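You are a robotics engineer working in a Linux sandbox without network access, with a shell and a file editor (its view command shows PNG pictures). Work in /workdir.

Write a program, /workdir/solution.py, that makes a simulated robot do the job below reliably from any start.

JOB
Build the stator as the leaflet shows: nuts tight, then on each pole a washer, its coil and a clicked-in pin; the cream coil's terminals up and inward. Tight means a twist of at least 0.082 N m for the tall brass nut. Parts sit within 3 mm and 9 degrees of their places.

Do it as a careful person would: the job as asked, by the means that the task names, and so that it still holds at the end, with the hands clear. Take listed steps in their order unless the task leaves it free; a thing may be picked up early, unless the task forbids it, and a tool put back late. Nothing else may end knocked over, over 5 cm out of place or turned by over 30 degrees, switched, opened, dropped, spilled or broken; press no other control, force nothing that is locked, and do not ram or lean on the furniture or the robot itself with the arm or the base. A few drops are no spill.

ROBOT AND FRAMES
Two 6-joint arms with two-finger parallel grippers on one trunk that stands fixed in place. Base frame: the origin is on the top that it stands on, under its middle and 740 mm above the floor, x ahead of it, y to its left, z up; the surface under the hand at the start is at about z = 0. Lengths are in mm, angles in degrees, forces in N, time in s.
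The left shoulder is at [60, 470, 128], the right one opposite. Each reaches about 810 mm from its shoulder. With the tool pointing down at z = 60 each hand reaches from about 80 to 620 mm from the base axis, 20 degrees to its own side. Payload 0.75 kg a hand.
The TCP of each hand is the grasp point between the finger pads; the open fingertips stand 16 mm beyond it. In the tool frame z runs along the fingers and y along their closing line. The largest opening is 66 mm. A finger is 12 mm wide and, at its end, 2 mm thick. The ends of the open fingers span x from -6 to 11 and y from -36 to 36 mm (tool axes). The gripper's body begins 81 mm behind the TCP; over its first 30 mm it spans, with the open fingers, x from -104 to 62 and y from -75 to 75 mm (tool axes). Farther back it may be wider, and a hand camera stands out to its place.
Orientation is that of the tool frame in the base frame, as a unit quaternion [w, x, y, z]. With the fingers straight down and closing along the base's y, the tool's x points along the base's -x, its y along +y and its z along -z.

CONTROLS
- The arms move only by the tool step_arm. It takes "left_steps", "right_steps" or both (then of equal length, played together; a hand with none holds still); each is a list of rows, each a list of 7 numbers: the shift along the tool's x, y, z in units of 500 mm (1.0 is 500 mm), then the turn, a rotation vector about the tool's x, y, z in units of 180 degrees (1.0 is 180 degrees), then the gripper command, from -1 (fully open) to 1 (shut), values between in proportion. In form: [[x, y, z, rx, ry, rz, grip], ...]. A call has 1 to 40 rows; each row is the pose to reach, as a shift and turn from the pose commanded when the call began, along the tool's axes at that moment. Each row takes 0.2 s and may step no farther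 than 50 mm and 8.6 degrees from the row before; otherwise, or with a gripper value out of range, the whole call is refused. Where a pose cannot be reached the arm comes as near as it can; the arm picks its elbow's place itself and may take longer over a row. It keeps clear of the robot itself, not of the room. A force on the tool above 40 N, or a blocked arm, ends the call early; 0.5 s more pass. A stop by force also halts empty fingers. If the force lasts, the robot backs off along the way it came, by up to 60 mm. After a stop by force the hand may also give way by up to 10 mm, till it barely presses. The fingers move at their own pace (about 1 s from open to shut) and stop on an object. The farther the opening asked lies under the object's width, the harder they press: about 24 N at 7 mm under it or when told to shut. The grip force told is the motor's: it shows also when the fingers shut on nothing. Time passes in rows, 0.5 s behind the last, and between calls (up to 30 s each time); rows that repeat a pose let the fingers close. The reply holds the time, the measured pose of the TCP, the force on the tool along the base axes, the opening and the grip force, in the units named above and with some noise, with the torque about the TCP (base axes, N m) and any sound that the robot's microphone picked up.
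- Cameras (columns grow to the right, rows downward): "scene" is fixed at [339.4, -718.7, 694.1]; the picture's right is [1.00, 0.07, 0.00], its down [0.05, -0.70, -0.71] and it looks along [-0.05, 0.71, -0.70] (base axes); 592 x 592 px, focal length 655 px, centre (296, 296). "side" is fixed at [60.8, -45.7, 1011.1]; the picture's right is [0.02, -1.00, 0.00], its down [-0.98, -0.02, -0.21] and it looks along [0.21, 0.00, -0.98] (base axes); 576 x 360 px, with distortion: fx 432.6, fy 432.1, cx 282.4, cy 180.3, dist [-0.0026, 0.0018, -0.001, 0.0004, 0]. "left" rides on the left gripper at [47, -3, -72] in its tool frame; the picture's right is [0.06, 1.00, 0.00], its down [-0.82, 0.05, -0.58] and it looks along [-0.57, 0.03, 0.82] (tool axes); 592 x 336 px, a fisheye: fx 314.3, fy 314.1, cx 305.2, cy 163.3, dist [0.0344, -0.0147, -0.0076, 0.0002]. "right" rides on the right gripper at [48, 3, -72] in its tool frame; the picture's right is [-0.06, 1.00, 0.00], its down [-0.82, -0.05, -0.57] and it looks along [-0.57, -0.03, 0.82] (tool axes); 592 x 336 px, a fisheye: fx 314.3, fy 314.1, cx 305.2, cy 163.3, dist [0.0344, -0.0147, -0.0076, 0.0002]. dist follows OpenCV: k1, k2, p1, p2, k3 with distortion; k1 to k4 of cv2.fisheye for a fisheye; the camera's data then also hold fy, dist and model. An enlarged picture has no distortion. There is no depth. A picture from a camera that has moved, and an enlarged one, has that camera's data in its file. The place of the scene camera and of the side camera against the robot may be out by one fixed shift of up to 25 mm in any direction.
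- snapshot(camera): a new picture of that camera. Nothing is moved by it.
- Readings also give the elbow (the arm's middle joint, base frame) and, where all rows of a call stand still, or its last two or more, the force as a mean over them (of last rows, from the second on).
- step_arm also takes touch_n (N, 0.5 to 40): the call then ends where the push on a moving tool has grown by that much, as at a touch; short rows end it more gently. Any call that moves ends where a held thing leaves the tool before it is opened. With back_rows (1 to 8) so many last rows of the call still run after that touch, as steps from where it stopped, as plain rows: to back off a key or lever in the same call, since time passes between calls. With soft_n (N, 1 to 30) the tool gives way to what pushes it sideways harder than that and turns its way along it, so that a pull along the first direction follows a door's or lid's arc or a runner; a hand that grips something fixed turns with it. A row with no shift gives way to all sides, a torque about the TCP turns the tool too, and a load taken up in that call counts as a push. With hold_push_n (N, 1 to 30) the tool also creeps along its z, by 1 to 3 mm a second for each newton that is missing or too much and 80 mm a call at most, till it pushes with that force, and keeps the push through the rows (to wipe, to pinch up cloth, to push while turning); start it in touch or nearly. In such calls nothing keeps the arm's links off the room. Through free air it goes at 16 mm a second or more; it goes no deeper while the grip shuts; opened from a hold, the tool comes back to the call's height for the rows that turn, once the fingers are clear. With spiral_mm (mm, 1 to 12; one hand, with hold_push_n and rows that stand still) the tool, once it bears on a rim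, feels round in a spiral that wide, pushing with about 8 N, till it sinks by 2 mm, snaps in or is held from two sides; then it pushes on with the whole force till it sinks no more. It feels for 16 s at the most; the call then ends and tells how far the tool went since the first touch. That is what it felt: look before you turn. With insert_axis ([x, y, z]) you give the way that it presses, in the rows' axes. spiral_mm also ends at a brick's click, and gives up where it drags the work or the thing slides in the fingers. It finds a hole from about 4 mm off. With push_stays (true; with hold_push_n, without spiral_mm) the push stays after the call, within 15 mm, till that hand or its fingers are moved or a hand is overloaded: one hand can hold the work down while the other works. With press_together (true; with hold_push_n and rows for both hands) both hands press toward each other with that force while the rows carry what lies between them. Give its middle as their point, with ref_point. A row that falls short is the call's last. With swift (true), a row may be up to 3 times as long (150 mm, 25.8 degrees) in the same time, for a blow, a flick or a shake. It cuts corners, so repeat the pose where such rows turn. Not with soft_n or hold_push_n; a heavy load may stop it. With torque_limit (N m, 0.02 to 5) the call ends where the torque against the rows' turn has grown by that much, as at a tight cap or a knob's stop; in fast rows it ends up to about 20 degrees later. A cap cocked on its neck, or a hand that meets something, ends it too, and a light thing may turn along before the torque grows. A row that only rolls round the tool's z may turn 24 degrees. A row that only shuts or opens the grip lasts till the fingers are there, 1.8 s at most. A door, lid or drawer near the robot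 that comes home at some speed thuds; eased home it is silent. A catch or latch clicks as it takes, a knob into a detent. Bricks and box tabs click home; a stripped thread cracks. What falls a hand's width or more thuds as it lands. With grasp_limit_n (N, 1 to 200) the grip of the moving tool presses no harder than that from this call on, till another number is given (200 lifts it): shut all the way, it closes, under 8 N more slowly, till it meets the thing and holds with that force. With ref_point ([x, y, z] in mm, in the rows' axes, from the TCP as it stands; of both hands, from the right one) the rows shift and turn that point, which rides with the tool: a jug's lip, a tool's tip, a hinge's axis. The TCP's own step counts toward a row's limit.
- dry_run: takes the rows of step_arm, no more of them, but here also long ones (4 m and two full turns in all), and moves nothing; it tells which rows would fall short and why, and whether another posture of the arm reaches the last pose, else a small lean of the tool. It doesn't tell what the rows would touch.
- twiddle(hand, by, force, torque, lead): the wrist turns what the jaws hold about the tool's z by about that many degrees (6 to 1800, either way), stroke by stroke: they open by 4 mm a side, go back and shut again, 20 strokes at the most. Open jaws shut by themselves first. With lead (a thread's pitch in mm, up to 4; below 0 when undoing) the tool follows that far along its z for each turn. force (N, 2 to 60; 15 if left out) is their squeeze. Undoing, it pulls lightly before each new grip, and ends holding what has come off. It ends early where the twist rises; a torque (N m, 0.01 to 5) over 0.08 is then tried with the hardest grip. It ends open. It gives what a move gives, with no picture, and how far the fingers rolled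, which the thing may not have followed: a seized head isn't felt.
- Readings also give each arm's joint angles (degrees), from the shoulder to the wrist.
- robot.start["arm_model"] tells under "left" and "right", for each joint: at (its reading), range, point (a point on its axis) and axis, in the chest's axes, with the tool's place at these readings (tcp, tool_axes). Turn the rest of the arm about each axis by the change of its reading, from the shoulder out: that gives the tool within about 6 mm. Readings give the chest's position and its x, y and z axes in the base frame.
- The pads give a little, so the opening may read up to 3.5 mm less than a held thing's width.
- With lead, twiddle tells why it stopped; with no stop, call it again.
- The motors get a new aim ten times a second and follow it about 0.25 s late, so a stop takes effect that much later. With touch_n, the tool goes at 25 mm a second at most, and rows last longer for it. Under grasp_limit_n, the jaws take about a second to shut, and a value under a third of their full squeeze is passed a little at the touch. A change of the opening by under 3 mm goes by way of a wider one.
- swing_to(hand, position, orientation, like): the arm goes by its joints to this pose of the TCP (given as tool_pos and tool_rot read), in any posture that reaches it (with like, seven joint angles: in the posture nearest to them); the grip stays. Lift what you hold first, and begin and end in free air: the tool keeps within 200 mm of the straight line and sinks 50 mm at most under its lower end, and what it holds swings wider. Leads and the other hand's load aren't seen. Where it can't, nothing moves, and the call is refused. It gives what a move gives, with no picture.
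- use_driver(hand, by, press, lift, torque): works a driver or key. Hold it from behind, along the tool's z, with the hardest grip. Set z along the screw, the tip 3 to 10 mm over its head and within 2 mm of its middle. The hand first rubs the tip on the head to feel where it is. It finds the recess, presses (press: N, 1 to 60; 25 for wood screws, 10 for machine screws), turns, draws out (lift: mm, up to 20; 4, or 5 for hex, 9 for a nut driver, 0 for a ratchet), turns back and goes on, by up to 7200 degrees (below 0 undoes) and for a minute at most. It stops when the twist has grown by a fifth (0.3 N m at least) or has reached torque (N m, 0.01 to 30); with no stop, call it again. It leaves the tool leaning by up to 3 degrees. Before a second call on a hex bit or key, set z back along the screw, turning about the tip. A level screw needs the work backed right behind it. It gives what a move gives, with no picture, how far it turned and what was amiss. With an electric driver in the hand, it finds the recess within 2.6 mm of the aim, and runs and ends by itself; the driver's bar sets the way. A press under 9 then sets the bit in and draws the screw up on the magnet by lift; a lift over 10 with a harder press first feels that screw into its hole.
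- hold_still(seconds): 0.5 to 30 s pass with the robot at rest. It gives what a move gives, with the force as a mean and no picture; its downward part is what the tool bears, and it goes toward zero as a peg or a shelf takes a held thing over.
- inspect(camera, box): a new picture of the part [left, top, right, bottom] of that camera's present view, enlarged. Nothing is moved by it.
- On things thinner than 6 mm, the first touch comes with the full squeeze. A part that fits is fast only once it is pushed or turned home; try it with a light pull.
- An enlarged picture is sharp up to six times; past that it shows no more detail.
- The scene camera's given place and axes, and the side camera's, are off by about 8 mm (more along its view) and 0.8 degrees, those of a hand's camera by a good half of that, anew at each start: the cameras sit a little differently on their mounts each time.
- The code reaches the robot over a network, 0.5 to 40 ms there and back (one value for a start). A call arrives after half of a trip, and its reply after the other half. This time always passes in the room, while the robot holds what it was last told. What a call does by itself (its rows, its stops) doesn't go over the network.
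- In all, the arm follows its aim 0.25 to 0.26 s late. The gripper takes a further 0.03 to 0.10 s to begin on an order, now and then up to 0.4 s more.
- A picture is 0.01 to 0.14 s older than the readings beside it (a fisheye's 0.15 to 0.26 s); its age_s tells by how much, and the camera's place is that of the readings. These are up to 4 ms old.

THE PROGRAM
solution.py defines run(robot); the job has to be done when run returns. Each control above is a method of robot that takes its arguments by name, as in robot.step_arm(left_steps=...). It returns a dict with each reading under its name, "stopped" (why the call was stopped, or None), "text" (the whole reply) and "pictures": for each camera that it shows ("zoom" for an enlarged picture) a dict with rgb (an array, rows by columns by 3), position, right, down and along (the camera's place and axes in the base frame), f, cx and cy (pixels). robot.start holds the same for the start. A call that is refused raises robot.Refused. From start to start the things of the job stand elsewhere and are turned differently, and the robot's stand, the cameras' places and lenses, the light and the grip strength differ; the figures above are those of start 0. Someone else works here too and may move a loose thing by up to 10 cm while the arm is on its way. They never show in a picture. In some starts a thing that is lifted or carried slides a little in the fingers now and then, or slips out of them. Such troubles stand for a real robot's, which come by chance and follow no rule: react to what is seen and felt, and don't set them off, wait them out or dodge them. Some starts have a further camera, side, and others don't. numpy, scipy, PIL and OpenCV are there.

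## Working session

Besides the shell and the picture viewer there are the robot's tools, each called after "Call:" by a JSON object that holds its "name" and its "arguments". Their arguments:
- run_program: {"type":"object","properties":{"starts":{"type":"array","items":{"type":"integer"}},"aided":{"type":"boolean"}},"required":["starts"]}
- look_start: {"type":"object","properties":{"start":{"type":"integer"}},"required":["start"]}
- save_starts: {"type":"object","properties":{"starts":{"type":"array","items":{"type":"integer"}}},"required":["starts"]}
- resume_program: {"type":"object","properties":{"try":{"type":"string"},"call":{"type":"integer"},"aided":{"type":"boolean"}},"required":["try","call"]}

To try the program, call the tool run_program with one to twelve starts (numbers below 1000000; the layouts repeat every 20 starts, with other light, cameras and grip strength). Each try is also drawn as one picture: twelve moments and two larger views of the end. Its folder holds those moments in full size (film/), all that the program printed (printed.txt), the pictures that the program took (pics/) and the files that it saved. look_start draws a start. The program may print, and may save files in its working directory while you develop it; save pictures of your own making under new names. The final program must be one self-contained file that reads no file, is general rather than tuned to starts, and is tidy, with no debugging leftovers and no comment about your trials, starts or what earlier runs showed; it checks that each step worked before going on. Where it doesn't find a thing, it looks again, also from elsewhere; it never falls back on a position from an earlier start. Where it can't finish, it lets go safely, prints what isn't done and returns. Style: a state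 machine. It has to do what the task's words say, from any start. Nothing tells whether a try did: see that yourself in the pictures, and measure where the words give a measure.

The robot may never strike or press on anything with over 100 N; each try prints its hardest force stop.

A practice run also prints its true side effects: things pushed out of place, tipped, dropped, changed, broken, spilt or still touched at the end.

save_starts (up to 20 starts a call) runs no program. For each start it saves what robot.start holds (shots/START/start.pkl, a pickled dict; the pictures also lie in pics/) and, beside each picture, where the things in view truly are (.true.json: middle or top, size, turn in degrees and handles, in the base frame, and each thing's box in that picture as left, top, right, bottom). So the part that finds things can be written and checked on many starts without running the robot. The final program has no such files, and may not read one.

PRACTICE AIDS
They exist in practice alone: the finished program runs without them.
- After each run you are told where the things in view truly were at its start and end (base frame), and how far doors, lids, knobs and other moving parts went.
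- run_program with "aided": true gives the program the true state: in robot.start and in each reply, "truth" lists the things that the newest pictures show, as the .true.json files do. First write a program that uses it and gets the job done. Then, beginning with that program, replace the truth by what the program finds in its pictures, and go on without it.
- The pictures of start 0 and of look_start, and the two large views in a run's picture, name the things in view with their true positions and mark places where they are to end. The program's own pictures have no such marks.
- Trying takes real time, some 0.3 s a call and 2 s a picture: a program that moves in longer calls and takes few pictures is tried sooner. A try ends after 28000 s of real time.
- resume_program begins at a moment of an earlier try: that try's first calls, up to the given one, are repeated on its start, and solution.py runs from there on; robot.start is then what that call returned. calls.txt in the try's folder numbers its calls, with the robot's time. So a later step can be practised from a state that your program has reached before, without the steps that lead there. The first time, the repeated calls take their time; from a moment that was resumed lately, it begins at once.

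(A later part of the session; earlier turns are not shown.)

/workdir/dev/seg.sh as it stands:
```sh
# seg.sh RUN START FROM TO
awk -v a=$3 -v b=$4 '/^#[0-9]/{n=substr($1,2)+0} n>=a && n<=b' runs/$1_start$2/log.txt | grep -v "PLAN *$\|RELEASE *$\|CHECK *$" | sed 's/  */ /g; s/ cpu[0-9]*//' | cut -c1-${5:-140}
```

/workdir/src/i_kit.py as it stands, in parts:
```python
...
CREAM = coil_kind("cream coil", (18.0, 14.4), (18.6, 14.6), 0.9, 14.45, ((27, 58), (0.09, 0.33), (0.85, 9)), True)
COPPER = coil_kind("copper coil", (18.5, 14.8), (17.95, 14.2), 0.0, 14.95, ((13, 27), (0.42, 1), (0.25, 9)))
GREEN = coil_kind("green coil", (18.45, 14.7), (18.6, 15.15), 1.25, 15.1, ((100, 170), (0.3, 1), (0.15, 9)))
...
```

```bash
cd /workdir; python dev/sum.py 043 | sed 's/\[T\]\[S#[0-9]*\]/D/g'; grep -c "FORCED" runs/043_*/log.txt | cut -d: -f2 | tr '\n' ' '; grep -h "TROUBLE" runs/043_*/log.txt | grep -v "Stuck('')" | cut -c1-110; grep -h -A1 "likeliest" runs/043_*/log.txt | grep examine | awk '{print $(NF-4),$(NF-2),$(NF-1),$NF,$3}' | awk '$4!="None"{a=$2<0?-$2:$2;b=$3<0?-$3:$3;c=$4<0?-$4:$4; m=a>b?a:b; m=m>c?m:c; split($1,p,","); z=p[3]+0; if(m<0.97||z>21) print}' | tr '\n' ';'
```

```text
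21  cor#54Ls+RD?e[S#96]?e?e[S#107]+RD+R cre#152LD+R cop#202L[ thud']]D+LD+RD+Ls+L cop#306Rs[ thud']]D+R gre#359Ls+RD gre#394Ls+RD+Ls+R gre#482Rs+R?b END #528 t1039 rss282  cpu195
23  cor#53Ls+RD+RD[S#114]?e+RD[S#140]+RD+Ls+R cre#206R?e[S#208]+R cop#240L?e[S#243]+L cop#271R gre#299RD gre#316R gre#344Ls+R END #392 t746 rss293  cpu135
24  cor#54Ls+R cre#109LD+Ls+Ls+R cop#211R cop#243LD?e+Ls[ thud']]D+L gre#331RD gre#363RD+Ls+RD gre#416R gre#446Ls+R END #490 t949 rss283  cpu150
25  cor#55LD+LD+L cre#127L+LD+Ls+LD+Ls+Ls+Ls+Ls!+LD+Ls+Ls+Ls+Ls+LD+R cop#336L cop#367Rs?e[S#370]?e?e?e?e?e+R+R+Rs?e+Ls?e[S#412][S#415]?e+R?e[S#427]?e?e+R?e+R[S#441]?e+R+R?e[S#449]+Rs+R?e[S#457]?e+R[S#462]+LD+LsD+Ls+L gre#550L gre#579LD+RsD+Rs+L END #680 t1471 rss273  cpu391
26  cor#56L?e[S#58]+LD+L cre#105LD+L[ thud']]D+Ls+LD+Ls+L cop#216L cop#247R gre#276L[ thud']]D+L gre#339Ls+RD+Rs+RsD+Rs+RD+Rs+RsD+Rs+RD+RD+Rs+R END #572 t1113 rss283  cpu189
29  cor#53L cre#79L+LD+Ls+Ls+Ls[ thud']]D+LD+RD+Ls+Ls+Ls+L cop#231RD+R cop#274L gre#302LD gre#322L gre#349LD+LD+L END #417 t885 rss282  cpu205
31  cor#53L[ thud']]D?e+Ls+LD+LD+R! cre#178RD+RD+Rs+Ls+LD+LsD+Ls+RD+LD+RD+RD+Rs+R cop#457LD+L cop#501RD?e?e?e?e?e?e?e?e?e+R?e[S#577]?e?e?e?e?e+Rs+R gre#667R gre#695L END #725 t1362 rss290  cpu235
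36  cor#59Ls+RD+R cre#126LD+Ls+R cop#186R[ thud']]D+RD cop#232L cop#263RD?e+Rs?e[S#284]?e?e?e?e?e?e+R?e[S#319]?e+R?e[S#330]?e?e?e?e?e+R?e[S#357]?e?e?e?e?e?e?e?e?e?e?e?e?e+RD+RD+RD+Rs+R gre#530R[ thud']]D gre#549RD+Rs+RD+Ls+R gre#644Rs+R[ thud']]D+RD+R END #726 t1459 rss307  cpu307
9 5 6 10 9 8 13 13    TROUBLE Stuck('the right arm was stopped: stopped in row 9 (right hand): the held thing left the tool; the 
   TROUBLE Stuck('the right arm was stopped: stopped in row 9 (right hand): the held thing left the tool; the 
(269,14,22.6) 0.08 -0.26 0.96 q0.91;(271,12,22.4) 0.06 -0.28 0.96 q0.88;(276,17,34.1) -0.03 0.02 1.00 q0.93;(277,20,34.1) -0.03 0.02 1.00 q0.89;(283,17,33.5) -0.03 0.02 1.00 q0.86;(327,45,23.3) 0.04 -0.29 0.96 q0.89;(209,118,16.8) -0.35 0.00 -0.94 q0.69;(256,-76,28.0) 0.01 0.00 1.00 q0.54;(254,-40,27.5) -0.21 0.91 0.36 q0.60;(255,-37,28.4) 0.62 -0.15 0.77 q0.66;(252,3,33.6) -0.35 -0.03 0.94 q0.68;(249,-98,22.8) 1.00 -0.01 -0.03 q0.59;(251,-41,27.6) -0.05 0.48 0.88 q0.61;(255,-42,28.0) -0.04 0.00 1.00 q0.56;(324,56,21.9) -0.08 -0.26 0.96 q0.93;(234,34,31.4) 0.37 0.30 0.88 q0.93;(202,-111,17.3) -0.36 0.00 -0.93 q0.75;(320,-301,28.2) -0.01 0.00 1.00 q0.51;(301,-248,31.6) 0.00 1.00 0.00 q0.59;(200,-379,28.0) -0.05 -0.01 1.00 q0.57;(196,-397,27.9) 0.00 0.02 1.00 q0.57;(225,-272,28.0) 0.02 0.00 1.00 q0.55;(283,-150,63.7) 1.00 0.00 0.01 q0.91;
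```

```bash
cd /workdir; f(){ awk -v a=$2 -v b=$3 '/^#/{n=substr($1,2)+0} n>=a && n<=b' runs/043_start$1/log.txt | grep "examine\|likel\|FORCED\|FETCH" | sed 's/\[[^]]*\] (/(/; s/copper coil//; s/cpu[0-9]*//' | cut -c1-90; }; f 25 367 415 | head -26; echo; f 31 501 535 | head -12; echo; f 36 263 300 | head -14
```

```text
#367 t778  FETCH  right (461,-355) seat-108 lean47 try1 miss0 stage(170,-147)
   examine v370 q0.59 n357/9 None None
   likeliest  372 0.34 [ 472.86 -354.69   15.06]
   examine v373 q0.55 n453/9 None None
   likeliest  375 0.00 0.0
   likeliest  377 0.30 [ 459.08 -355.33   14.62]
   examine v378 q0.55 n384/9 None None
   likeliest  380 0.00 0.0
   likeliest  382 0.40 [ 376.23 -200.7    27.98]
   examine v383 q0.54 n412/9 None None
   likeliest  385 0.00 0
   likeliest  387 0.22 [ 380.16 -145.68   31.59]
   examine v388 q0.36 n328/9 None None
   likeliest  390 0.00 0
   likeliest  392 0.38 [256.39 -74.71  27.95]
   examine v393 q0.54 n282/9 (256,-76,28.0) up 0.01 0.00 1.00
#393 t839  FETCH  right (256,-76) seat-108 lean1 try2 miss0
   examine v395 q0.62 n318/9 (254,-60,36.2) up -0.21 0.01 0.98
#395 t847  FETCH  right (254,-60) seat-108 lean5 try3 miss0
   examine v398 q0.62 n278/9 (252,-67,28.8) up 0.99 -0.00 0.16
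#398 t857  FETCH  right (252,-67) seat-108 lean28 try4 miss0 stage(170,-147)
   examine v400 q0.57 n312/9 (251,-65,29.0) up -0.99 0.00 0.15
#407 t880  FETCH  left (251,-65) seat-108 lean36 try5 miss0 stage(110,133)
   examine v412 q0.54 n340/9 None None
   likeliest  414 0.32 [252.05 -29.42  27.99]
   examine v415 q0.60 n298/9 (254,-40,27.5) up -0.21 0.91 0.36

#501 t949  FETCH  right (219,94) seat-108 lean13 try1 miss0
   examine v505 q0.93 n420/1 (218,96,14.5) up -0.00 0.00 1.00
   FORCED DROP  [ 272.46 -129.22  132.97]
   likeliest  520 0.00 0
   likeliest  522 0.00 0
   likeliest  525 0.00 0
   likeliest  528 0.34 [ 297.52 -209.28   28.6 ]
   examine v529 q0.52 n268/9 None None
   likeliest  531 0.00 0
   likeliest  533 0.00 0
   likeliest  538 0.00 0
   likeliest  541 0.00 0

#263 t530  FETCH  right (366,-196) seat-108 lean46 try1 miss0
   examine v267 q0.94 n297/1 (366,-194,9.0) up 1.00 -0.00 0.01
   FORCED DROP  [ 295.47 -161.61  126.74]
   likeliest  279 0.00 0
   likeliest  281 0.24 [ 301.74 -247.44   31.58]
   examine v282 q0.59 n384/9 (301,-248,31.6) up 0.00 1.00 0.00
#282 t572  FETCH  right (301,-248) seat-108 lean45 try1 miss0 stage(250,40)
   examine v284 q0.58 n347/9 None None
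   likeliest  286 0.32 [ 309.92 -367.1    22.57]
   examine v287 q0.52 n326/9 None None
   likeliest  289 0.33 [ 303.49 -365.32   21.19]
   examine v290 q0.56 n352/9 None None
   likeliest  292 0.00 0
   likeliest  294 0.00 0
```

```bash
cd /workdir && ls && wc -l src/*.py && cat dev/mk.sh && awk 'length>120 {print FILENAME": "FNR}' src/*.py
```

```text
dev
log.txt
pics
runs
shots
solution.py
src
src_032
src_040
src_041
src_old
start0
    80 src/a_geom.py
   127 src/b_shape.py
   229 src/c_view.py
    84 src/d_link.py
   120 src/e_parts.py
   228 src/f_arm.py
   174 src/g_room.py
    83 src/h_sight.py
   150 src/i_kit.py
   319 src/j_bench.py
   198 src/k_plan.py
   587 src/m_job.py
  2379 total
cd /workdir; cat src/[a-z]_*.py dev/harness.py "$@" > solution.py
src/c_view.py: 25
src/f_arm.py: 92
src/g_room.py: 52
src/i_kit.py: 99
src/i_kit.py: 113
src/i_kit.py: 116
src/j_bench.py: 169
src/j_bench.py: 193
src/j_bench.py: 204
src/k_plan.py: 97
src/k_plan.py: 148
src/m_job.py: 73
src/m_job.py: 79
src/m_job.py: 117
src/m_job.py: 148
src/m_job.py: 213
src/m_job.py: 216
src/m_job.py: 258
src/m_job.py: 267
src/m_job.py: 323
src/m_job.py: 336
src/m_job.py: 531
```

```bash
cd /workdir && cat src/j_bench.py
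```

```text
# ---------------------------------------------------------------------------------------------
# The bench: what is known to stand on it, and how things are found in pictures.
# ---------------------------------------------------------------------------------------------

LEAFLET_HALF, LEAFLET_LEAN, RACK_Z = 215.0, 25.0, 13.0
WOOD = ((24, 38), (0.3, 1), (0.35, 9))
SURE = 0.5  # share of a shape's edges that must be seen for it to count as found
ATTITUDES = [frame(rot) for rot in Rotation.random(350, 0).as_matrix()]
FLANGES = np.vstack([carry(SIDEWAYS @ shift(z=side * x), np.pad(share * oblong(18.2, 14.6, 5.75), ((0, 0), (0, 1))))
                     for share, x in ((0.97, 8.8), (0.8, 9.5)) for side in (1, -1)])


def leaning(foot, half):
    """A board that leans away from the robot on this foot line."""
    return Block(foot @ turn(y=LEAFLET_LEAN) @ shift(50, 0, 170), (50, half, 170))


def resting(pose, about=None, shifts=(1.5, 1.5, 0.8), turns=(1.5, 1.5, 4)):
    """The doubt about a pose that lies level: in the room's axes, about its origin or another point."""
    return spread(shifts, turns, inv(pose) @ shift(*(pose[:3, 3] if about is None else about)))


def within(tones, tint):
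    return np.all([(tones[..., k] >= low) & (tones[..., k] <= high) for k, (low, high) in enumerate(tint)], 0)


def chart(views, layer, xs, ys, z):
    """A map at the height z of some layer of the pictures, each cell from the one that sees it most steeply."""
    cells = np.stack(np.broadcast_arrays(xs[:, None], ys, z), -1).astype(float)
    best, out = np.zeros(cells.shape[:2]), np.zeros(cells.shape[:2], np.float32)
    for view in views:
        pixels = view.pixels(cells)
        steep = view.shows(pixels, 15) * unit(view.pose[:3, 3] - cells)[..., 2]
        values = layer(view, lambda image: cv2.remap(np.float32(image), np.float32(pixels), None, cv2.INTER_LINEAR))
        out, best = np.where(steep > best, values, out), np.maximum(steep, best)
    return out


def blobs(view, kind, mask):
    """The patches in a mask that are about a kind's size: how well each is seen, and its ray in the room."""
    scale = view.f[0] / view.pose[2, 3]
    if kind is not WASHER:
        mask = cv2.morphologyEx(mask, cv2.MORPH_OPEN, np.ones((int(2 * scale) + 1,) * 2, np.uint8))
    mask = cv2.morphologyEx(mask, cv2.MORPH_CLOSE, np.ones((int(3 * scale) + 1,) * 2, np.uint8))
    _, _, boxes, middles = cv2.connectedComponentsWithStats(mask)
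    for box, middle in zip(boxes[1:], middles[1:]):
        ray = view.pose[:3, :3] @ view.rays(middle)
        area = box[4] / (ray[2] * scale * kind.size) ** 2
        whole = view.shows(middle + lattice((-1, 1), (-1, 1)) * kind.size * scale * 0.5).mean()
        if 0.05 < area < 5 and whole > 0.5:
            yield -ray[2] * whole * min(area, 0.5) ** 0.3, ray


def agreement(view, kind, pose, mask):
    """Up to 1, as a mask is set within the part's outline and clear round it."""
    inside = np.zeros_like(mask)
    cv2.fillConvexPoly(inside, cv2.convexHull(np.int32(view.pixels(carry(pose, kind.shape.samples[::3, :3])))), 1)
    around = cv2.dilate(inside, np.ones((int(5 * view.f[0] / view.pose[2, 3]) * 2 + 1,) * 2, np.uint8)) > inside
    contrast = mask[inside > 0].sum() / (inside.sum() + 1) - 1.5 * mask[around].sum() / (around.sum() + 1)
    side_on = 1 - (unit(pose[:3, 3] - view.pose[:3, 3]) @ pose[:3, 0]) ** 2  # a coil's flange hides its winding
    usual = 0.2 if kind is WASHER else 0.4 * max(side_on, 0.3) if kind in COILS else 0.4
    return np.clip(0.3 + contrast / usual, 0, 1)


def flanges_dark(view, kind, pose):
    """Whether the picture is darker than the table where a coil at this pose has its flanges."""
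    points = FLANGES[~kind.shape.hides(carry(inv(pose), view.pose[:3, 3]), FLANGES, 0.7)]
    pixels, light = view.pixels(carry(pose, points)), view.rgb.max(2)
    columns, rows = np.round(pixels[view.shows(pixels)]).astype(int).T
    return (light[rows, columns] < 0.92 * np.median(light)).sum() > 0.7 * len(rows)


class Bench:
    def __init__(self, arms):
        self.arms, self.parts, self.racks, self.false_finds, self.hints = arms, [], [], [], {}
        self.fixture, self.core, self.clutter = None, None, 75.0
        self.leaflet, self.boards = None, [leaning(shift(400), 900)]

    def seat_pose(self, seat):
        return (self.core.pose if seat.on_core else self.fixture) @ seat.place

    def furniture(self):
        fixture = [] if self.fixture is None else [block.moved(self.fixture) for block in FIXTURE_BLOCKS]
        return TRUNK + self.boards + self.racks + fixture

    def blocks(self, skip=None):
        return self.furniture() + [block for part in self.parts if part is not skip for block in part.blocks()]

    def blockers(self, point, skip=None, reach=65.0):
        """The shapes that may hide something near a point."""
        shapes = [(part.kind.shape, part.pose) for part in self.parts
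                  if part is not skip and norm(part.pose[:3, 3] - point) < part.kind.size + reach]
        for rack in self.racks:
            if rack.distance(point) < 10:
                slab = Shape(1)
                slab.solid(oblong(*rack.half[:2]), -rack.half[2], rack.half[2])
                shapes.append((slab, rack.pose))
        return shapes + [(FIXTURE, self.fixture)] * int(norm(self.fixture[:3, 3] - point) < 140)

    def grounds(self, point):
        """Heights of the level tops on which a thing at this place may lie."""
        tops = self.racks + [block.moved(self.fixture) for block in FIXTURE_BLOCKS[:3]]
        tops += self.core.blocks() if self.core else []
        sure, maybe = 0.0, []
        for block in tops:
            top, off = block.pose[2, 3] + block.half[2], block.distance(np.r_[point[:2], block.pose[2, 3]])
            sure = max(sure, top) if off < -2 else sure
            maybe += [top] * int(off < 4)
        return [top for top in [0.0] + maybe if top >= sure]

    def find_leaflet(self, views):
        """Its foot is the long line behind the fixture at which the picture gets lighter."""
        def rise(view, lookup):
            light = cv2.blur(lookup(np.log(view.rgb.mean(2) + 8)), (3, 3))
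            return np.pad(np.clip(light[6:] - light[:-6], -0.2, 0.2), ((3, 3), (0, 0)))

        xs, ys = self.fixture[0, 3] + np.arange(66, 300, 2.0), self.fixture[1, 3] + np.arange(-400, 400, 2.0)
        rises, best = chart(views, rise, xs, ys, 3.0), 0.08
        for yaw in np.arange(-10, 10.5):
            rows = np.arange(len(xs))[:, None] - np.tan(yaw * RAD) * (np.arange(len(ys)) - len(ys) / 2)
            lines = cv2.blur(rises[np.clip(np.round(rows).astype(int), 0, len(xs) - 1), np.arange(len(ys))],
                             (int(LEAFLET_HALF - 5), 3), borderType=cv2.BORDER_CONSTANT)
            row, column = np.unravel_index(lines.argmax(), lines.shape)
            if lines.max() > best:
                best, self.leaflet = lines.max(), shift(xs[0] + 2 * rows[row, column], ys[column]) @ turn(z=yaw)
        if self.leaflet is not None:
            beyond = [leaning(shift(470, self.fixture[1, 3] + side * 730), 300) for side in (1, -1)]
            self.boards = [leaning(self.leaflet, LEAFLET_HALF), leaning(shift(680), 900), *beyond]

    def blind_spot(self, views):
        """The middle of the largest stretch of open bench that none of these pictures shows well, or None."""
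        cells = lattice(np.arange(40, 600, 8), self.fixture[1, 3] + np.arange(-350, 351, 8), [10])
        blocks = self.furniture() + [post(110, 0, 30, *arm.links.shoulder[:2]) for arm in self.arms]
        blind = np.min([block.distance(cells) for block in blocks], 0) > 0
        if self.leaflet is not None:
            blind &= carry(inv(self.leaflet), cells)[:, 0] < 20
        for view in views:
            blind &= ~view.shows(view.pixels(cells), 25) | (unit(view.pose[:3, 3] - cells)[:, 2] < 0.7)
        cells = cells[blind]
        return cells[(norm(cells - cells[:, None]) < 70).sum(1).argmax()] if len(cells) else None

    def find_racks(self, views):
        xs, ys = np.arange(0, 640, 2.0), self.fixture[1, 3] + np.arange(-420, 380, 2.0)
        wood = chart(views, lambda view, lookup: lookup(within(self.tones(view), WOOD)), xs, ys, RACK_Z) > 0.5
        wood = cv2.morphologyEx(np.uint8(wood), cv2.MORPH_CLOSE, np.ones((6, 6), np.uint8))
        wood = cv2.morphologyEx(wood, cv2.MORPH_OPEN, cv2.getStructuringElement(cv2.MORPH_ELLIPSE, (11, 11)))
        for contour in cv2.findContours(wood, cv2.RETR_EXTERNAL, cv2.CHAIN_APPROX_SIMPLE)[0]:
            (column, row), (wide, long), angle = cv2.minAreaRect(contour)
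            if max(wide, long) > 40:
                pose = shift(xs[0] + 2 * row, ys[0] + 2 * column, RACK_Z / 2) @ turn(z=-angle)
                self.racks.append(Block(pose, (long + 1, wide + 1, RACK_Z / 2)))

    def tones(self, view):
        """Hue, saturation and brightness against the table's own colour; brightness is -1 off the bench."""
        if view.tones is None:
            eye = view.pose[:3, 3]
            rays = view.rays(np.stack(np.meshgrid(*(np.arange(1, n, 3) for n in view.size)), -1)) @ view.pose[:3, :3].T
            points = eye + rays * (eye[2] / np.maximum(-rays[..., 2:], 0.05))
            bench = (np.abs(points[..., :2] - [320, self.fixture[1, 3]]) < [340, 480]).all(-1)
            for block in [post(110, -1, 1, *arm.links.shoulder[:2]) for arm in self.arms] + TRUNK[:1]:
                bench &= block.distance(points) > 0.1
            if self.leaflet is not None:
                back = inv(self.leaflet @ turn(y=LEAFLET_LEAN))
                start, ends = carry(back, eye), carry(back, points)
                hits = start + (ends - start) * (start[0] / np.minimum(start[0] - ends[..., :1], -1e-6))
                bench &= (ends[..., 0] < 0) | (np.abs(hits[..., 1]) > LEAFLET_HALF)
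            bench = view.free & (cv2.resize(np.uint8(bench), view.size.tolist()) > 0)
            image = cv2.GaussianBlur(view.rgb, (0, 0), 1).astype(np.float32)
            view.tones = cv2.cvtColor(image / np.float32(np.median(image[bench | ~bench.any()], 0) + 1), cv2.COLOR_RGB2HSV)
            view.tones[..., 0] = wrap(view.tones[..., 0])
            view.tones[~bench, 2] = -1
        return view.tones

    def tinted(self, view, kind):
        """Where a picture has a kind's tint and no known part accounts for it."""
        tones, scale = self.tones(view).copy(), view.f[0] / view.pose[2, 3]
        if kind is PICKUP:
            around = cv2.medianBlur(np.uint8(np.clip(np.abs(tones[..., 2]) * 100, 20, 255)), int(25 * scale) * 2 + 1)
            tones[..., 2] *= 100 / around
        mask = np.uint8(within(tones, kind.tint))
        for part in self.parts:
            for block in part.blocks() if part.kind is not CORE else ():
                corners = carry(inv(view.pose), Block(block.pose, block.half + 1.5).corners())
                if corners[:, 2].min() > 20:
                    cv2.fillConvexPoly(mask, cv2.convexHull(np.int32(view.project(corners))), 0)
        return mask

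    def recognise(self, view, kind, guesses, reach, skip=None):
        """The best fit of a kind near guesses that all lie level in the same way, told from its lookalikes."""
        blockers = self.blockers(guesses[0][:3, 3], skip)
        fit = locate(view, kind.shape, guesses, resting(guesses[0]), reach, blockers)
        if fit.quality > SURE - 0.15:
            others = [locate(view, kind.shape, [fit.pose @ twin], spread(0.7, 1), 0, blockers) for twin in kind.lookalikes]
            fit = max([fit] + others, key=lambda fit: fit.quality)
        return fit

    def propped(self, view, fit, skip=None):
        """A fit of the core, bettered if it rests with one side on something."""
        if fit.quality < SURE + 0.2:
            guesses = [fit.pose @ turn(z=way) @ shift(-55) @ turn(y=-tilt) @ shift(55) @ turn(z=-way)
                       for way in range(0, 360, 36) for tilt in (8, 16)]
            blockers = self.blockers(fit.pose[:3, 3], skip)
            near = locate(view, CORE.shape, guesses, spread(4, 4), 16, blockers, tries=5)
            others = [locate(view, CORE.shape, [near.pose @ twin], spread(0.7, 1), 0, blockers) for twin in CORE.lookalikes]
            fit = max([fit, near] + others, key=lambda fit: fit.quality)
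        return fit

    def tumbled(self, view, fit, part):
        """A doubtful fit of a small part, bettered if it lies on a corner or leans on something."""
        kind, middle = part.kind, carry(part.pose, part.kind.middle)
        if fit.quality < SURE + 0.15:
            blockers = self.blockers(middle, part)
            guesses = [shift(*middle) @ attitude @ shift(*-kind.middle) for attitude in ATTITUDES]
            near = locate(view, kind.shape, guesses, spread(4, 10), 12, blockers, tries=8)
            for flip in 180 * np.eye(4)[:, 1:]:
                guess = near.pose @ shift(*kind.middle) @ turn(*flip) @ shift(*-kind.middle)
                other = locate(view, kind.shape, [guess], spread(1, 2), 0, blockers)
                sound = other.count > 100 and carry(other.pose, kind.shape.samples[:, :3])[:, 2].min() > -4
                fit = other if sound and other.quality > max(fit.quality + 0.04, SURE + 0.1) else fit
        return fit

    def mistaken(self, view, kind, fit, skip=None):
        """Whether a rival kind suits the place of a doubtful fit better."""
        if kind not in RIVALS or not SURE - 0.1 < fit.quality < 0.85:
            return False
        ray = unit(carry(fit.pose, kind.middle) - view.pose[:3, 3])
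        return self.identify(view, RIVALS[kind], ray, 5, skip).quality > fit.quality

    def identify(self, view, kind, ray, reach, skip=None):
        """The best fit of a kind that rests somewhere along a ray; unusual rests count for less."""
        eye, best = view.pose[:3, 3], Fit(EYE)
        for k, rest in enumerate(kind.rests):
            for top in (0.0, BASE_Z, RACK_Z, PLATE_Z, BOSS_Z, CORE_Z):
                point = eye + ray * (top + carry(rest, kind.middle)[2] - eye[2]) / ray[2]
                in_slot = kind is WASHER and k == 0
                if top == 0 if in_slot else np.abs(np.array(self.grounds(point)) - top).min() < 2:
                    guesses = [shift(*(point - carry(pose, kind.middle))) @ pose for pose in kind.stances(rest, 15)]
                    fit = self.recognise(view, kind, guesses, reach, skip)
                    fit.quality *= 0.9 ** min(k, 2) * min(1.0, fit.share + 0.15)
                    best = fit if fit.quality > best.quality else best
            if best.quality > 0.8:
                break
        return best

    def sweep_for_core(self, view, close):
        view = view.around(view.size / 2, view.size)
        pixels = lattice(*[np.linspace(0.17, 0.83, 4) * size for size in view.size])
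        rays = view.rays(pixels) @ view.pose[:3, :3].T
        points = view.pose[:3, 3] + rays * ((6 - view.pose[2, 3]) / np.minimum(rays[:, 2:], -0.3))
        guesses = [shift(*point) @ turn(z=yaw) for point in points for yaw in np.arange(0, 72, 9)]
        fit = self.recognise(view, CORE, guesses, 60)
        return self.propped(view, fit) if close else fit

    def sightings(self, kind, views, most):
        """Fits of a kind wherever these pictures suggest one, each with its picture."""
        if kind is CORE:
            fits = [self.sweep_for_core(view, len(views) == 1) for view in views]
            return [(fit, view) for fit, view in zip(fits, views) if fit.share > 0.6]
        masks = {view: self.tinted(view, kind) for view in views}
        patches = [(worth, ray, view) for view in views for worth, ray in blobs(view, kind, masks[view])]
        sightings, sure = [], np.zeros((0, 3))
        for _, ray, view in sorted(patches, key=lambda patch: -patch[0])[:most]:
            if (norm(np.cross(sure - view.pose[:3, 3], ray)) > 0.7 * kind.size).all():
                pixel, scale = view.pixels(view.pose[:3, 3] + ray), view.f[0] / (view.pose[2, 3] - CORE_Z)
                near = view.around(pixel, scale * (1.6 * kind.size + 12))
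                fit = self.identify(near, kind, ray, 0.45 * kind.size + 2)
                if self.mistaken(near, kind, fit):
                    continue
                sightings.append((fit, view))
                if fit.quality * agreement(view, kind, fit.pose, masks[view]) > SURE + 0.22:
                    sure = np.vstack([sure, carry(fit.pose, kind.middle)])
        return sightings

    def is_new(self, kind, pose):
        point = carry(pose, kind.middle)
        taken = clearance(point[None, None], [block for part in self.parts for block in part.blocks()])[0] < 3
        return not taken and sum(other is kind and norm(point - at) < 8 for other, at in self.false_finds) < 2

    def likeliest(self, kind, sightings):
        """The worth and pose of the best sighting that no known part accounts for; 0 and None without one."""
        sightings = [(fit, view) for fit, view in sightings if fit.quality > 0.2 and self.is_new(kind, fit.pose)]
        masks = {view: kind.tint and self.tinted(view, kind) for view in {view for _, view in sightings}}
        rated = [(fit.quality * (agreement(view, kind, fit.pose, masks[view]) if kind.tint else 1), fit.pose)
                 for fit, view in sightings]
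        return max(rated, key=lambda pair: pair[0], default=(0, None))

    def discover(self, kind, views, wanted):
        """Adds up to so many parts of a kind that these pictures show. A doubtful sighting is kept as a hint."""
        sightings = self.sightings(kind, views, 10 * wanted + 16)
        for _ in range(wanted):
            worth, pose = self.likeliest(kind, sightings)
            if worth > SURE:
                self.add(Part(kind, pose))
            elif worth:
                self.hints[kind] = pose[:3, 3]

    def add(self, part):
        """A washer that stands on edge near the table tells of a rack round its foot."""
        self.parts.append(part)
        foot = np.r_[part.pose[:2, 3], RACK_Z / 2]
        if part.kind is WASHER and abs(part.pose[2, 2]) > 0.9 and all(rack.distance(foot) > 0 for rack in self.racks):
            self.racks.append(Block(shift(*foot) @ turn(z=heading(part.pose[:, 0])), (17, 22, RACK_Z / 2)))

    def examine(self, view, part):
        """Where a close picture shows a loose part that was last seen about there, or None."""
        kind, middle = part.kind, carry(part.pose, part.kind.middle)
        guesses = [shift(*middle) @ turn(z=yaw) @ shift(*-middle) @ part.pose for yaw in (0, -12, 12, -24, 24)]
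        fit = self.recognise(view, kind, guesses, 9, part)
        if fit.quality < SURE + 0.2:
            other = self.identify(view, kind, unit(middle - view.pose[:3, 3]), 14, part)
            fit = other if other.quality > fit.quality else fit
        fit = self.propped(view, fit, part) if kind is CORE else self.tumbled(view, fit, part)
        if fit.quality <= SURE or fit.share < 0.4 or self.mistaken(view, kind, fit, part):
            return None
        if kind is CREAM and fit.quality < 0.8 and not flanges_dark(view, kind, fit.pose):
            return None
        return kind.nearest_twin(fit.pose, part.pose)
```

```bash
cd /workdir && cat src/m_job.py | head -330
```

```text
# ---------------------------------------------------------------------------------------------
# The job, as a state machine. Each state is a method that returns the next state.
# ---------------------------------------------------------------------------------------------

SIGHTINGS, MOST_TRIES, MOST_TROUBLES, MOST_SQUEEZE = 5, 14, 25, 4
NUT_PITCH, NUT_TIGHT, WRIST_FRICTION = 0.8, 0.082, 0.03  # mm a turn; N m; N m that a reading has in excess
TWIST_PROOFS = [(1.25, 1), (1.0, 3), (0.85, 7)]  # a share of NUT_TIGHT, and in how many grasps it must be felt
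ENTRY_OFFSETS = [(0, 0), (0, 0), (0, -0.7), (0, 0.7), (0.8, 0), (-0.8, 0)]  # mm across the way in, try by try


class State(enum.Enum):
    CALIBRATE = "calibrate"
    SURVEY = "survey"
    PLAN = "plan"
    SEARCH = "search"
    FETCH = "fetch"
    GRIP = "grip"
    LIFT = "lift"
    SET_DOWN = "set_down"
    BRING = "bring"
    ENTER = "enter"
    PUSH = "push"
    SCREW = "screw"
    TIGHTEN = "tighten"
    RELEASE = "release"
    CHECK = "check"
    RECOVER = "recover"
    FINISH = "finish"


class Job:
    def __init__(self, robot):
        self.arms = [Arm(robot, side) for side in ("right", "left")]
        self.bench, self.steps = Bench(self.arms), leaflet_steps()
        self.arm, self.task, self.troubles, self.reason = None, None, 0, ""
        self.missing, self.put_off, self.squeeze = None, set(), 0

    # Moves and looks that several states use.

    def go(self, q):
        """Takes the working arm, with what it holds, to these readings."""
        held = self.task.held if self.task else None
        part, load = (None, None) if held is None else (self.task.part, carry(held, self.task.part.kind.corners))
        travel(self.arm, q, self.bench.blocks(part), self.bench.clutter, load)

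    def go_above(self, tool):
        self.go(self.arm.solve(shift(z=HOVER) @ tool)[0])

    def move(self, tool, pace=8.0):
        self.arm.line(tool, pace)
        self.arm.confirm()

    def rise(self, height=HOVER):
        self.move(shift(z=height) @ self.arm.pose())

    def park(self):
        self.go(self.arm.solve(shift(280, self.arm.links.shoulder[1], 270) @ turn(y=180))[0])

    def call_up(self, arm):
        """Only one arm works at a time; the other waits over its own shoulder's side."""
        if self.arm not in (None, arm):
            self.park()
        self.arm, arm.opening = arm, OPEN

    def overlook(self, point, distance, unlike=(), slant=0.0, aside=29.0, any_arm=False):
        """Points the camera at a place, at about this slant and from another direction than those given."""
        if any_arm:
            self.call_up(min(self.arms, key=lambda arm: norm(arm.links.shoulder - point) - 120 * (arm is self.arm)))
        q, rays = viewpoints(self.arm, point, distance, self.bench.blocks(), aside)
        if not len(q):
            return None
        slants = np.maximum(np.arccos(rays[:, 2]) / RAD, 15)
        cost = np.abs(slants - slant) / 6 + effort(self.arm, q) + sum(lack(norm(rays - ray), 0.55, 0.15) for ray in unlike)
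        self.go(q[cost.argmin()])
        return rays[cost.argmin()]

    def wide_view(self):
        arm = self.arm
        return arm.look(carry(arm.pose() @ arm.mount, 400 * arm.lens.rays(arm.lens.centre + lattice((-145, 145), (-165, 125)))))

    def spots(self):
        """Places whose pictures cover the bench, in the order of a round trip of each arm."""
        return [np.array([x, self.bench.fixture[1, 3] + y, 0.0])
                for y, way in ((290, 1), (80, -1), (-340, 1), (-130, -1)) for x in (120, 310, 500)[::way]]

    def seat_in(self, view, seat, others=()):
        """A seat's pose by the core or fixture in this picture, which is free of the arm's own errors.
        Where the picture shows too little of them, a wider one from the same place helps."""
        bench = self.bench
        shape, pose = (FIXTURE, bench.fixture) if seat.kind in (CORE, PICKUP) else (CORE.shape, bench.core.pose)
        point, place = bench.seat_pose(seat)[:3, 3], inv(pose) @ bench.seat_pose(seat)
        blockers = [pair for pair in bench.blockers(point, self.task.part, 120) if pair[0] is not shape] + list(others)

        def fit_in(picture, guess, doubt):
            return locate(picture, shape, [guess], resting(guess, point, doubt, (0.4, 0.4, 0.8)), 0, blockers)

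        close = fit_in(view, pose, 1.0)
        if close.quality < SURE + 0.15 or close.count < 80:
            picture = self.arm.look(point[None], 60)
            wide = max((fit_in(picture, pose, doubt) for doubt in (1.0, 2.5)), key=lambda fit: fit.quality)
            pose = wide.pose if wide.quality > SURE and wide.count > 80 else pose
            close = fit_in(view, pose, 0.4)
        return (close.pose if close.quality > SURE and close.count > 25 else pose) @ place

    def find_load(self, view):
        """Measures how the part lies in the fingers; tells whether it was seen there.
        To count as slid or swung, it must suit the picture clearly better that way."""
        task, tool, shape = self.task, self.arm.pose(), self.task.part.kind.shape
        pose, about = tool @ task.held, inv(task.held) @ shift(*PAD)
        blockers = self.bench.blockers(pose[:3, 3], task.part)
        near, far = spread((1, 0.5, 1), (1.5, 4, 1.5), about), spread((2, 0.6, 2), (3, 7, 3), about)
        down = -tool[2, :3] * [1, 0, 1]
        slid = [tool @ shift(*down * depth) @ task.held for depth in (0, 3, 6, 9, 12)]
        swung = [tool @ shift(*PAD) @ turn(y=angle) @ shift(x, 0, z) @ shift(*-PAD) @ task.held
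                 for angle, x, z in lattice(range(-60, 61, 15), (-4, 0, 4), (-1, 4))]
        fit = nearest = locate(view, shape, [pose], near, 0, blockers, boldness=0.05)
        for guesses, cov, reach, least in (([pose], near, 0, SURE), (slid, far, 0, SURE + 0.1), (swung, far, 2, SURE + 0.1)):
            other = locate(view, shape, guesses, cov, reach, blockers, tries=6)
            other.quality *= min(1.2 * other.count / max(nearest.count, 1), 1)
            fit = other if other.quality > max(fit.quality + 0.05, least) else fit
            if fit.quality > SURE + 0.15:
                break
        if fit.quality > SURE:
            task.held = inv(tool) @ fit.pose
            self.arm.balance = task.held[:3, 3]
        return fit.quality > SURE

    def load_view(self, *points):
        task = self.task
        return self.arm.look(np.vstack([carry(self.arm.pose() @ task.held, task.part.kind.corners), *points]), 16)

    def holding(self):
        return self.task is not None and self.task.held is not None and self.arm.width > 0.25 * self.task.hold.width

    def gripping(self):
        """Whether the jaws stand at the width of the chosen hold."""
        return -2.8 < self.arm.width - self.task.hold.width < 2

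    def depth(self):
        """How far the held part is from home."""
        task = self.task
        way = task.part.kind.way
        return (carry(inv(task.target) @ self.arm.pose() @ task.held, way.tip) - way.tip) @ way.out

    def on_way(self):
        """Whether the held part is in line with its seat, and not beside it."""
        task, way = self.task, self.task.part.kind.way
        return norm(carry(self.arm.pose() @ task.held, way.tip) - carry(way.at(task.target, self.depth()), way.tip)) < 4.5

    def started(self):
        """Whether the held part is far enough on its way to stay there."""
        way = self.task.part.kind.way
        return self.task.target is not None and self.depth() < way.entry - way.engaged and self.on_way()

    def tool_at(self, depth):
        return self.task.part.kind.way.at(self.task.target, depth) @ inv(self.task.held)

    def shortage(self, kind):
        """How many parts of a kind are needed and not known."""
        return (sum(seat.kind is kind for step in self.steps for seat in step)
                - sum(part.kind is kind for part in self.bench.parts))

    def lose(self, part, fell_by=None):
        """Forgets a part that is not where it was thought to be; it may have fallen on the way to a point."""
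        self.bench.parts.remove(part)
        if part.seat:
            part.seat.part, part.seat.done = None, False
        ends = np.array([part.pose[:3, 3] if fell_by is None else fell_by, part.pose[:3, 3]])
        self.task, self.missing = None, (part.kind, np.linspace(*ends, int(norm(ends[1] - ends[0]) / 130 + 1.5)))
        return State.SEARCH

    def confirm_find(self, part, worth):
        """Takes a sighting as a part if an enlarged picture bears it out, or if it was plain enough already."""
        pose = self.bench.examine(self.arm.look(carry(part.pose, part.kind.corners), 20), part)
        found = worth > SURE + 0.2 if pose is None else self.bench.is_new(part.kind, pose)
        if found:
            self.bench.add(part if pose is None else Part(part.kind, pose))
        return found

    def accept(self, seat, yaw=0.0):
        """Takes a seat as done. The core has some play on its studs, so its own yaw is kept."""
        seat.done, seat.part.pose = True, self.bench.seat_pose(seat) @ turn(z=yaw)
        if seat.kind is CORE:
            self.bench.core = seat.part
        self.squeeze = 0
        for arm in self.arms:
            arm.tried.clear()

    def give_up(self, reason):
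        self.reason = reason
        return State.FINISH

    def note_trouble(self, trouble):
        self.troubles += 1
        self.arm.lose_step()
        return State.RECOVER if self.troubles < MOST_TROUBLES else self.give_up(str(trouble))

    # The states.

    def calibrate(self):
        """Each hand camera sees the fixture from several sides; that finds it and tells the joints' errors."""
        calibration = Calibration(self.arms)
        self.call_up(self.arms[1])
        for arm in self.arms:
            self.call_up(arm)
            tried, seen = [], 0
            while seen < SIGHTINGS:
                if len(tried) == 3 * SIGHTINGS:
                    return self.give_up("the fixture was not found")
                if not calibration.sightings:
                    calibration.guess(320 - 90 * (len(tried) // 5), (-40, -190, 110, -300, 220)[len(tried) % 5])
                point = calibration.fixture()[:3, 3] + 30 * UP
                q, rays = viewpoints(arm, point, 220 if seen else 280 if calibration.sightings else 340, self.bench.blocks(), 19)
                cost = lack(rays[:, 2], 0.72, 0.01) + 8 * effort(arm, q) * bool(seen)
                if tried:
                    cost -= np.min([norm((q - other)[:, 3:] * [1.5, 1.5, 0.6]) for other in tried], 0) * (1 if seen else 0.2)
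                if not seen:
                    cost += 100 * arm.pose(q)[:, 2, 2] + np.abs(q[:, 5] + 90) / 3
                tried.append(q[cost.argmin()] if len(q) else arm.q)
                self.go(tried[-1])
                seen += calibration.sight(arm, arm.look(point[None], 100 if seen else 170))
        self.bench.fixture = calibration.fixture()
        return State.SURVEY

    def survey(self):
        """Covers the bench with pictures, fills their gaps, and finds the parts in them."""
        bench, views = self.bench, []
        for k, spot in enumerate(self.spots()):
            self.call_up(self.arms[k < 6])
            if self.overlook(spot, 350) is not None:
                views.append(self.wide_view())
        bench.find_leaflet(views)
        for _ in range(4):
            spot = bench.blind_spot(views)
            if spot is not None and self.overlook(spot, 300, any_arm=True) is not None:
                views.append(self.wide_view())
        bench.find_racks(views)
        for kind in KINDS:
            bench.discover(kind, views, self.shortage(kind))
        bench.clutter = 36.0
        return State.PLAN

    def plan(self):
        """Picks the next grasp within the first step of the leaflet that is not done."""
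        self.task = None
        seats = next(filter(None, ([seat for seat in step if not seat.done] for step in self.steps)), None)
        if seats is None:
            return State.FINISH
        kind = seats[0].kind
        for other in KINDS:
            if self.shortage(other) and (other is kind or other not in self.put_off):
                self.missing = other, [self.bench.hints.get(other, self.bench.fixture[:3, 3])]
                return State.SEARCH
        planner, started = Planner(self.bench, kind), [seat for seat in seats if seat.part]
        parts = [part for part in self.bench.parts if part.kind is kind and part.seat is None]
        if started:
            self.task = planner.finish(started[0])
            if kind is WASHER and (self.task is None or started[0].tries > 4):  # its coil will push it the rest of the way
                self.accept(started[0])
                return State.PLAN
            if self.task is None:
                return self.give_up(f"no grip reaches the {kind.name} on its seat")
        else:
            self.task, part = planner.bring(parts, seats, self.squeeze)
            if self.task is None:
                self.squeeze += 1
                return self.lose(part) if self.squeeze <= MOST_SQUEEZE else self.give_up(f"no grip reaches the {kind.name}")
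        self.task.seat.tries += 1
        if self.task.seat.tries > MOST_TRIES:
            return self.give_up(f"the {kind.name} did not go home")
        return State.FETCH

    def search(self):
        """Looks for a missing part: round its last places from several sides, then over the whole bench,
        and closely at anything that might be it. A part that is not found is sought again when it is needed."""
        (kind, places), bench = self.missing, self.bench
        hints = [place * [1, 1, 0] for place in places]
        spots = sorted(self.spots(), key=lambda spot: norm(spot - hints[0]))
        queue = [(place, distance, slant) for distance, slant in ((300, 0), (240, 30), (240, 30)) for place in hints]
        queue += [(spot, 330, slant) for slant in (0, 30) for spot in spots]
        seen = {}
        while queue:
            spot, distance, slant = queue.pop(0)
            rays = seen.setdefault(tuple(spot), [])
            ray = self.overlook(spot, distance, rays, slant, any_arm=True)
            if ray is not None:
                rays.append(ray)
                worth, pose = bench.likeliest(kind, bench.sightings(kind, [self.wide_view()], 26))
                if worth and self.confirm_find(Part(kind, pose), worth):
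                    return State.PLAN
                if worth and norm(hints - pose[:3, 3] * [1, 1, 0]).min() > 30 and len(hints) < 10:
                    hints.append(pose[:3, 3] * [1, 1, 0])
                    queue.insert(0, (hints[-1], 200, 30))
        if kind in self.put_off:
            return self.give_up(f"a {kind.name} was not found")
        self.put_off.add(kind)
        return State.PLAN

    def fetch(self):
        """Goes to the part and looks at it from just above; it may have been moved."""
        task, bench = self.task, self.bench
        part, kind, arm = task.part, task.part.kind, task.arm
        self.call_up(arm)
        self.go_above(part.pose @ task.grip)
        view = arm.look(carry(part.pose, kind.corners), 22 if part.seat else 20)
        if part.seat:
            if not self.find_on_seat(view):
                return State.CHECK
            return State.PLAN if task.seat.done else State.GRIP
        pose = bench.examine(view, part)
        if pose is None:
            bench.false_finds.append((kind, carry(part.pose, kind.middle)))
            return self.lose(part)
        moved, part.pose = gap(part.pose, pose), pose
        widths, least = np.array([task.hold.width]), -0.5 - self.squeeze
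        cost = loose_cost(arm, pose, task.grip[None], widths, bench.blocks(part), least=least)
        return State.GRIP if norm(moved[:3]) < 14 and norm(moved[3:]) < 35 and cost[0] < np.inf else State.PLAN

    def reach_for(self, goal):
        """Brings the fingers round the part, opened as far as the room there allows."""
        task, arm, part = self.task, self.arm, self.task.part
        width, blocks = task.hold.width, self.bench.blocks(part)
        rooms = {margin: finger_room(goal[None], np.array([width]), margin, blocks)[0] for margin in (PICK_MARGIN, 7, 4)}
        arm.fingers(width + max(rooms, key=lambda margin: min(rooms[margin], 1.5) + margin / 5))
        if norm(gap(shift(z=HOVER) @ goal, arm.pose())) > 5:
            self.move(shift(z=HOVER - 8) @ goal)
        if arm.opening < width + 6 or part.kind is PIN and not part.seat:
            self.move(shift(z=12) @ goal)
            arm.settle(shift(z=12) @ goal, PAD, (1.3, 1.3, 2, 2, 2, 2))
        self.move(goal)
```

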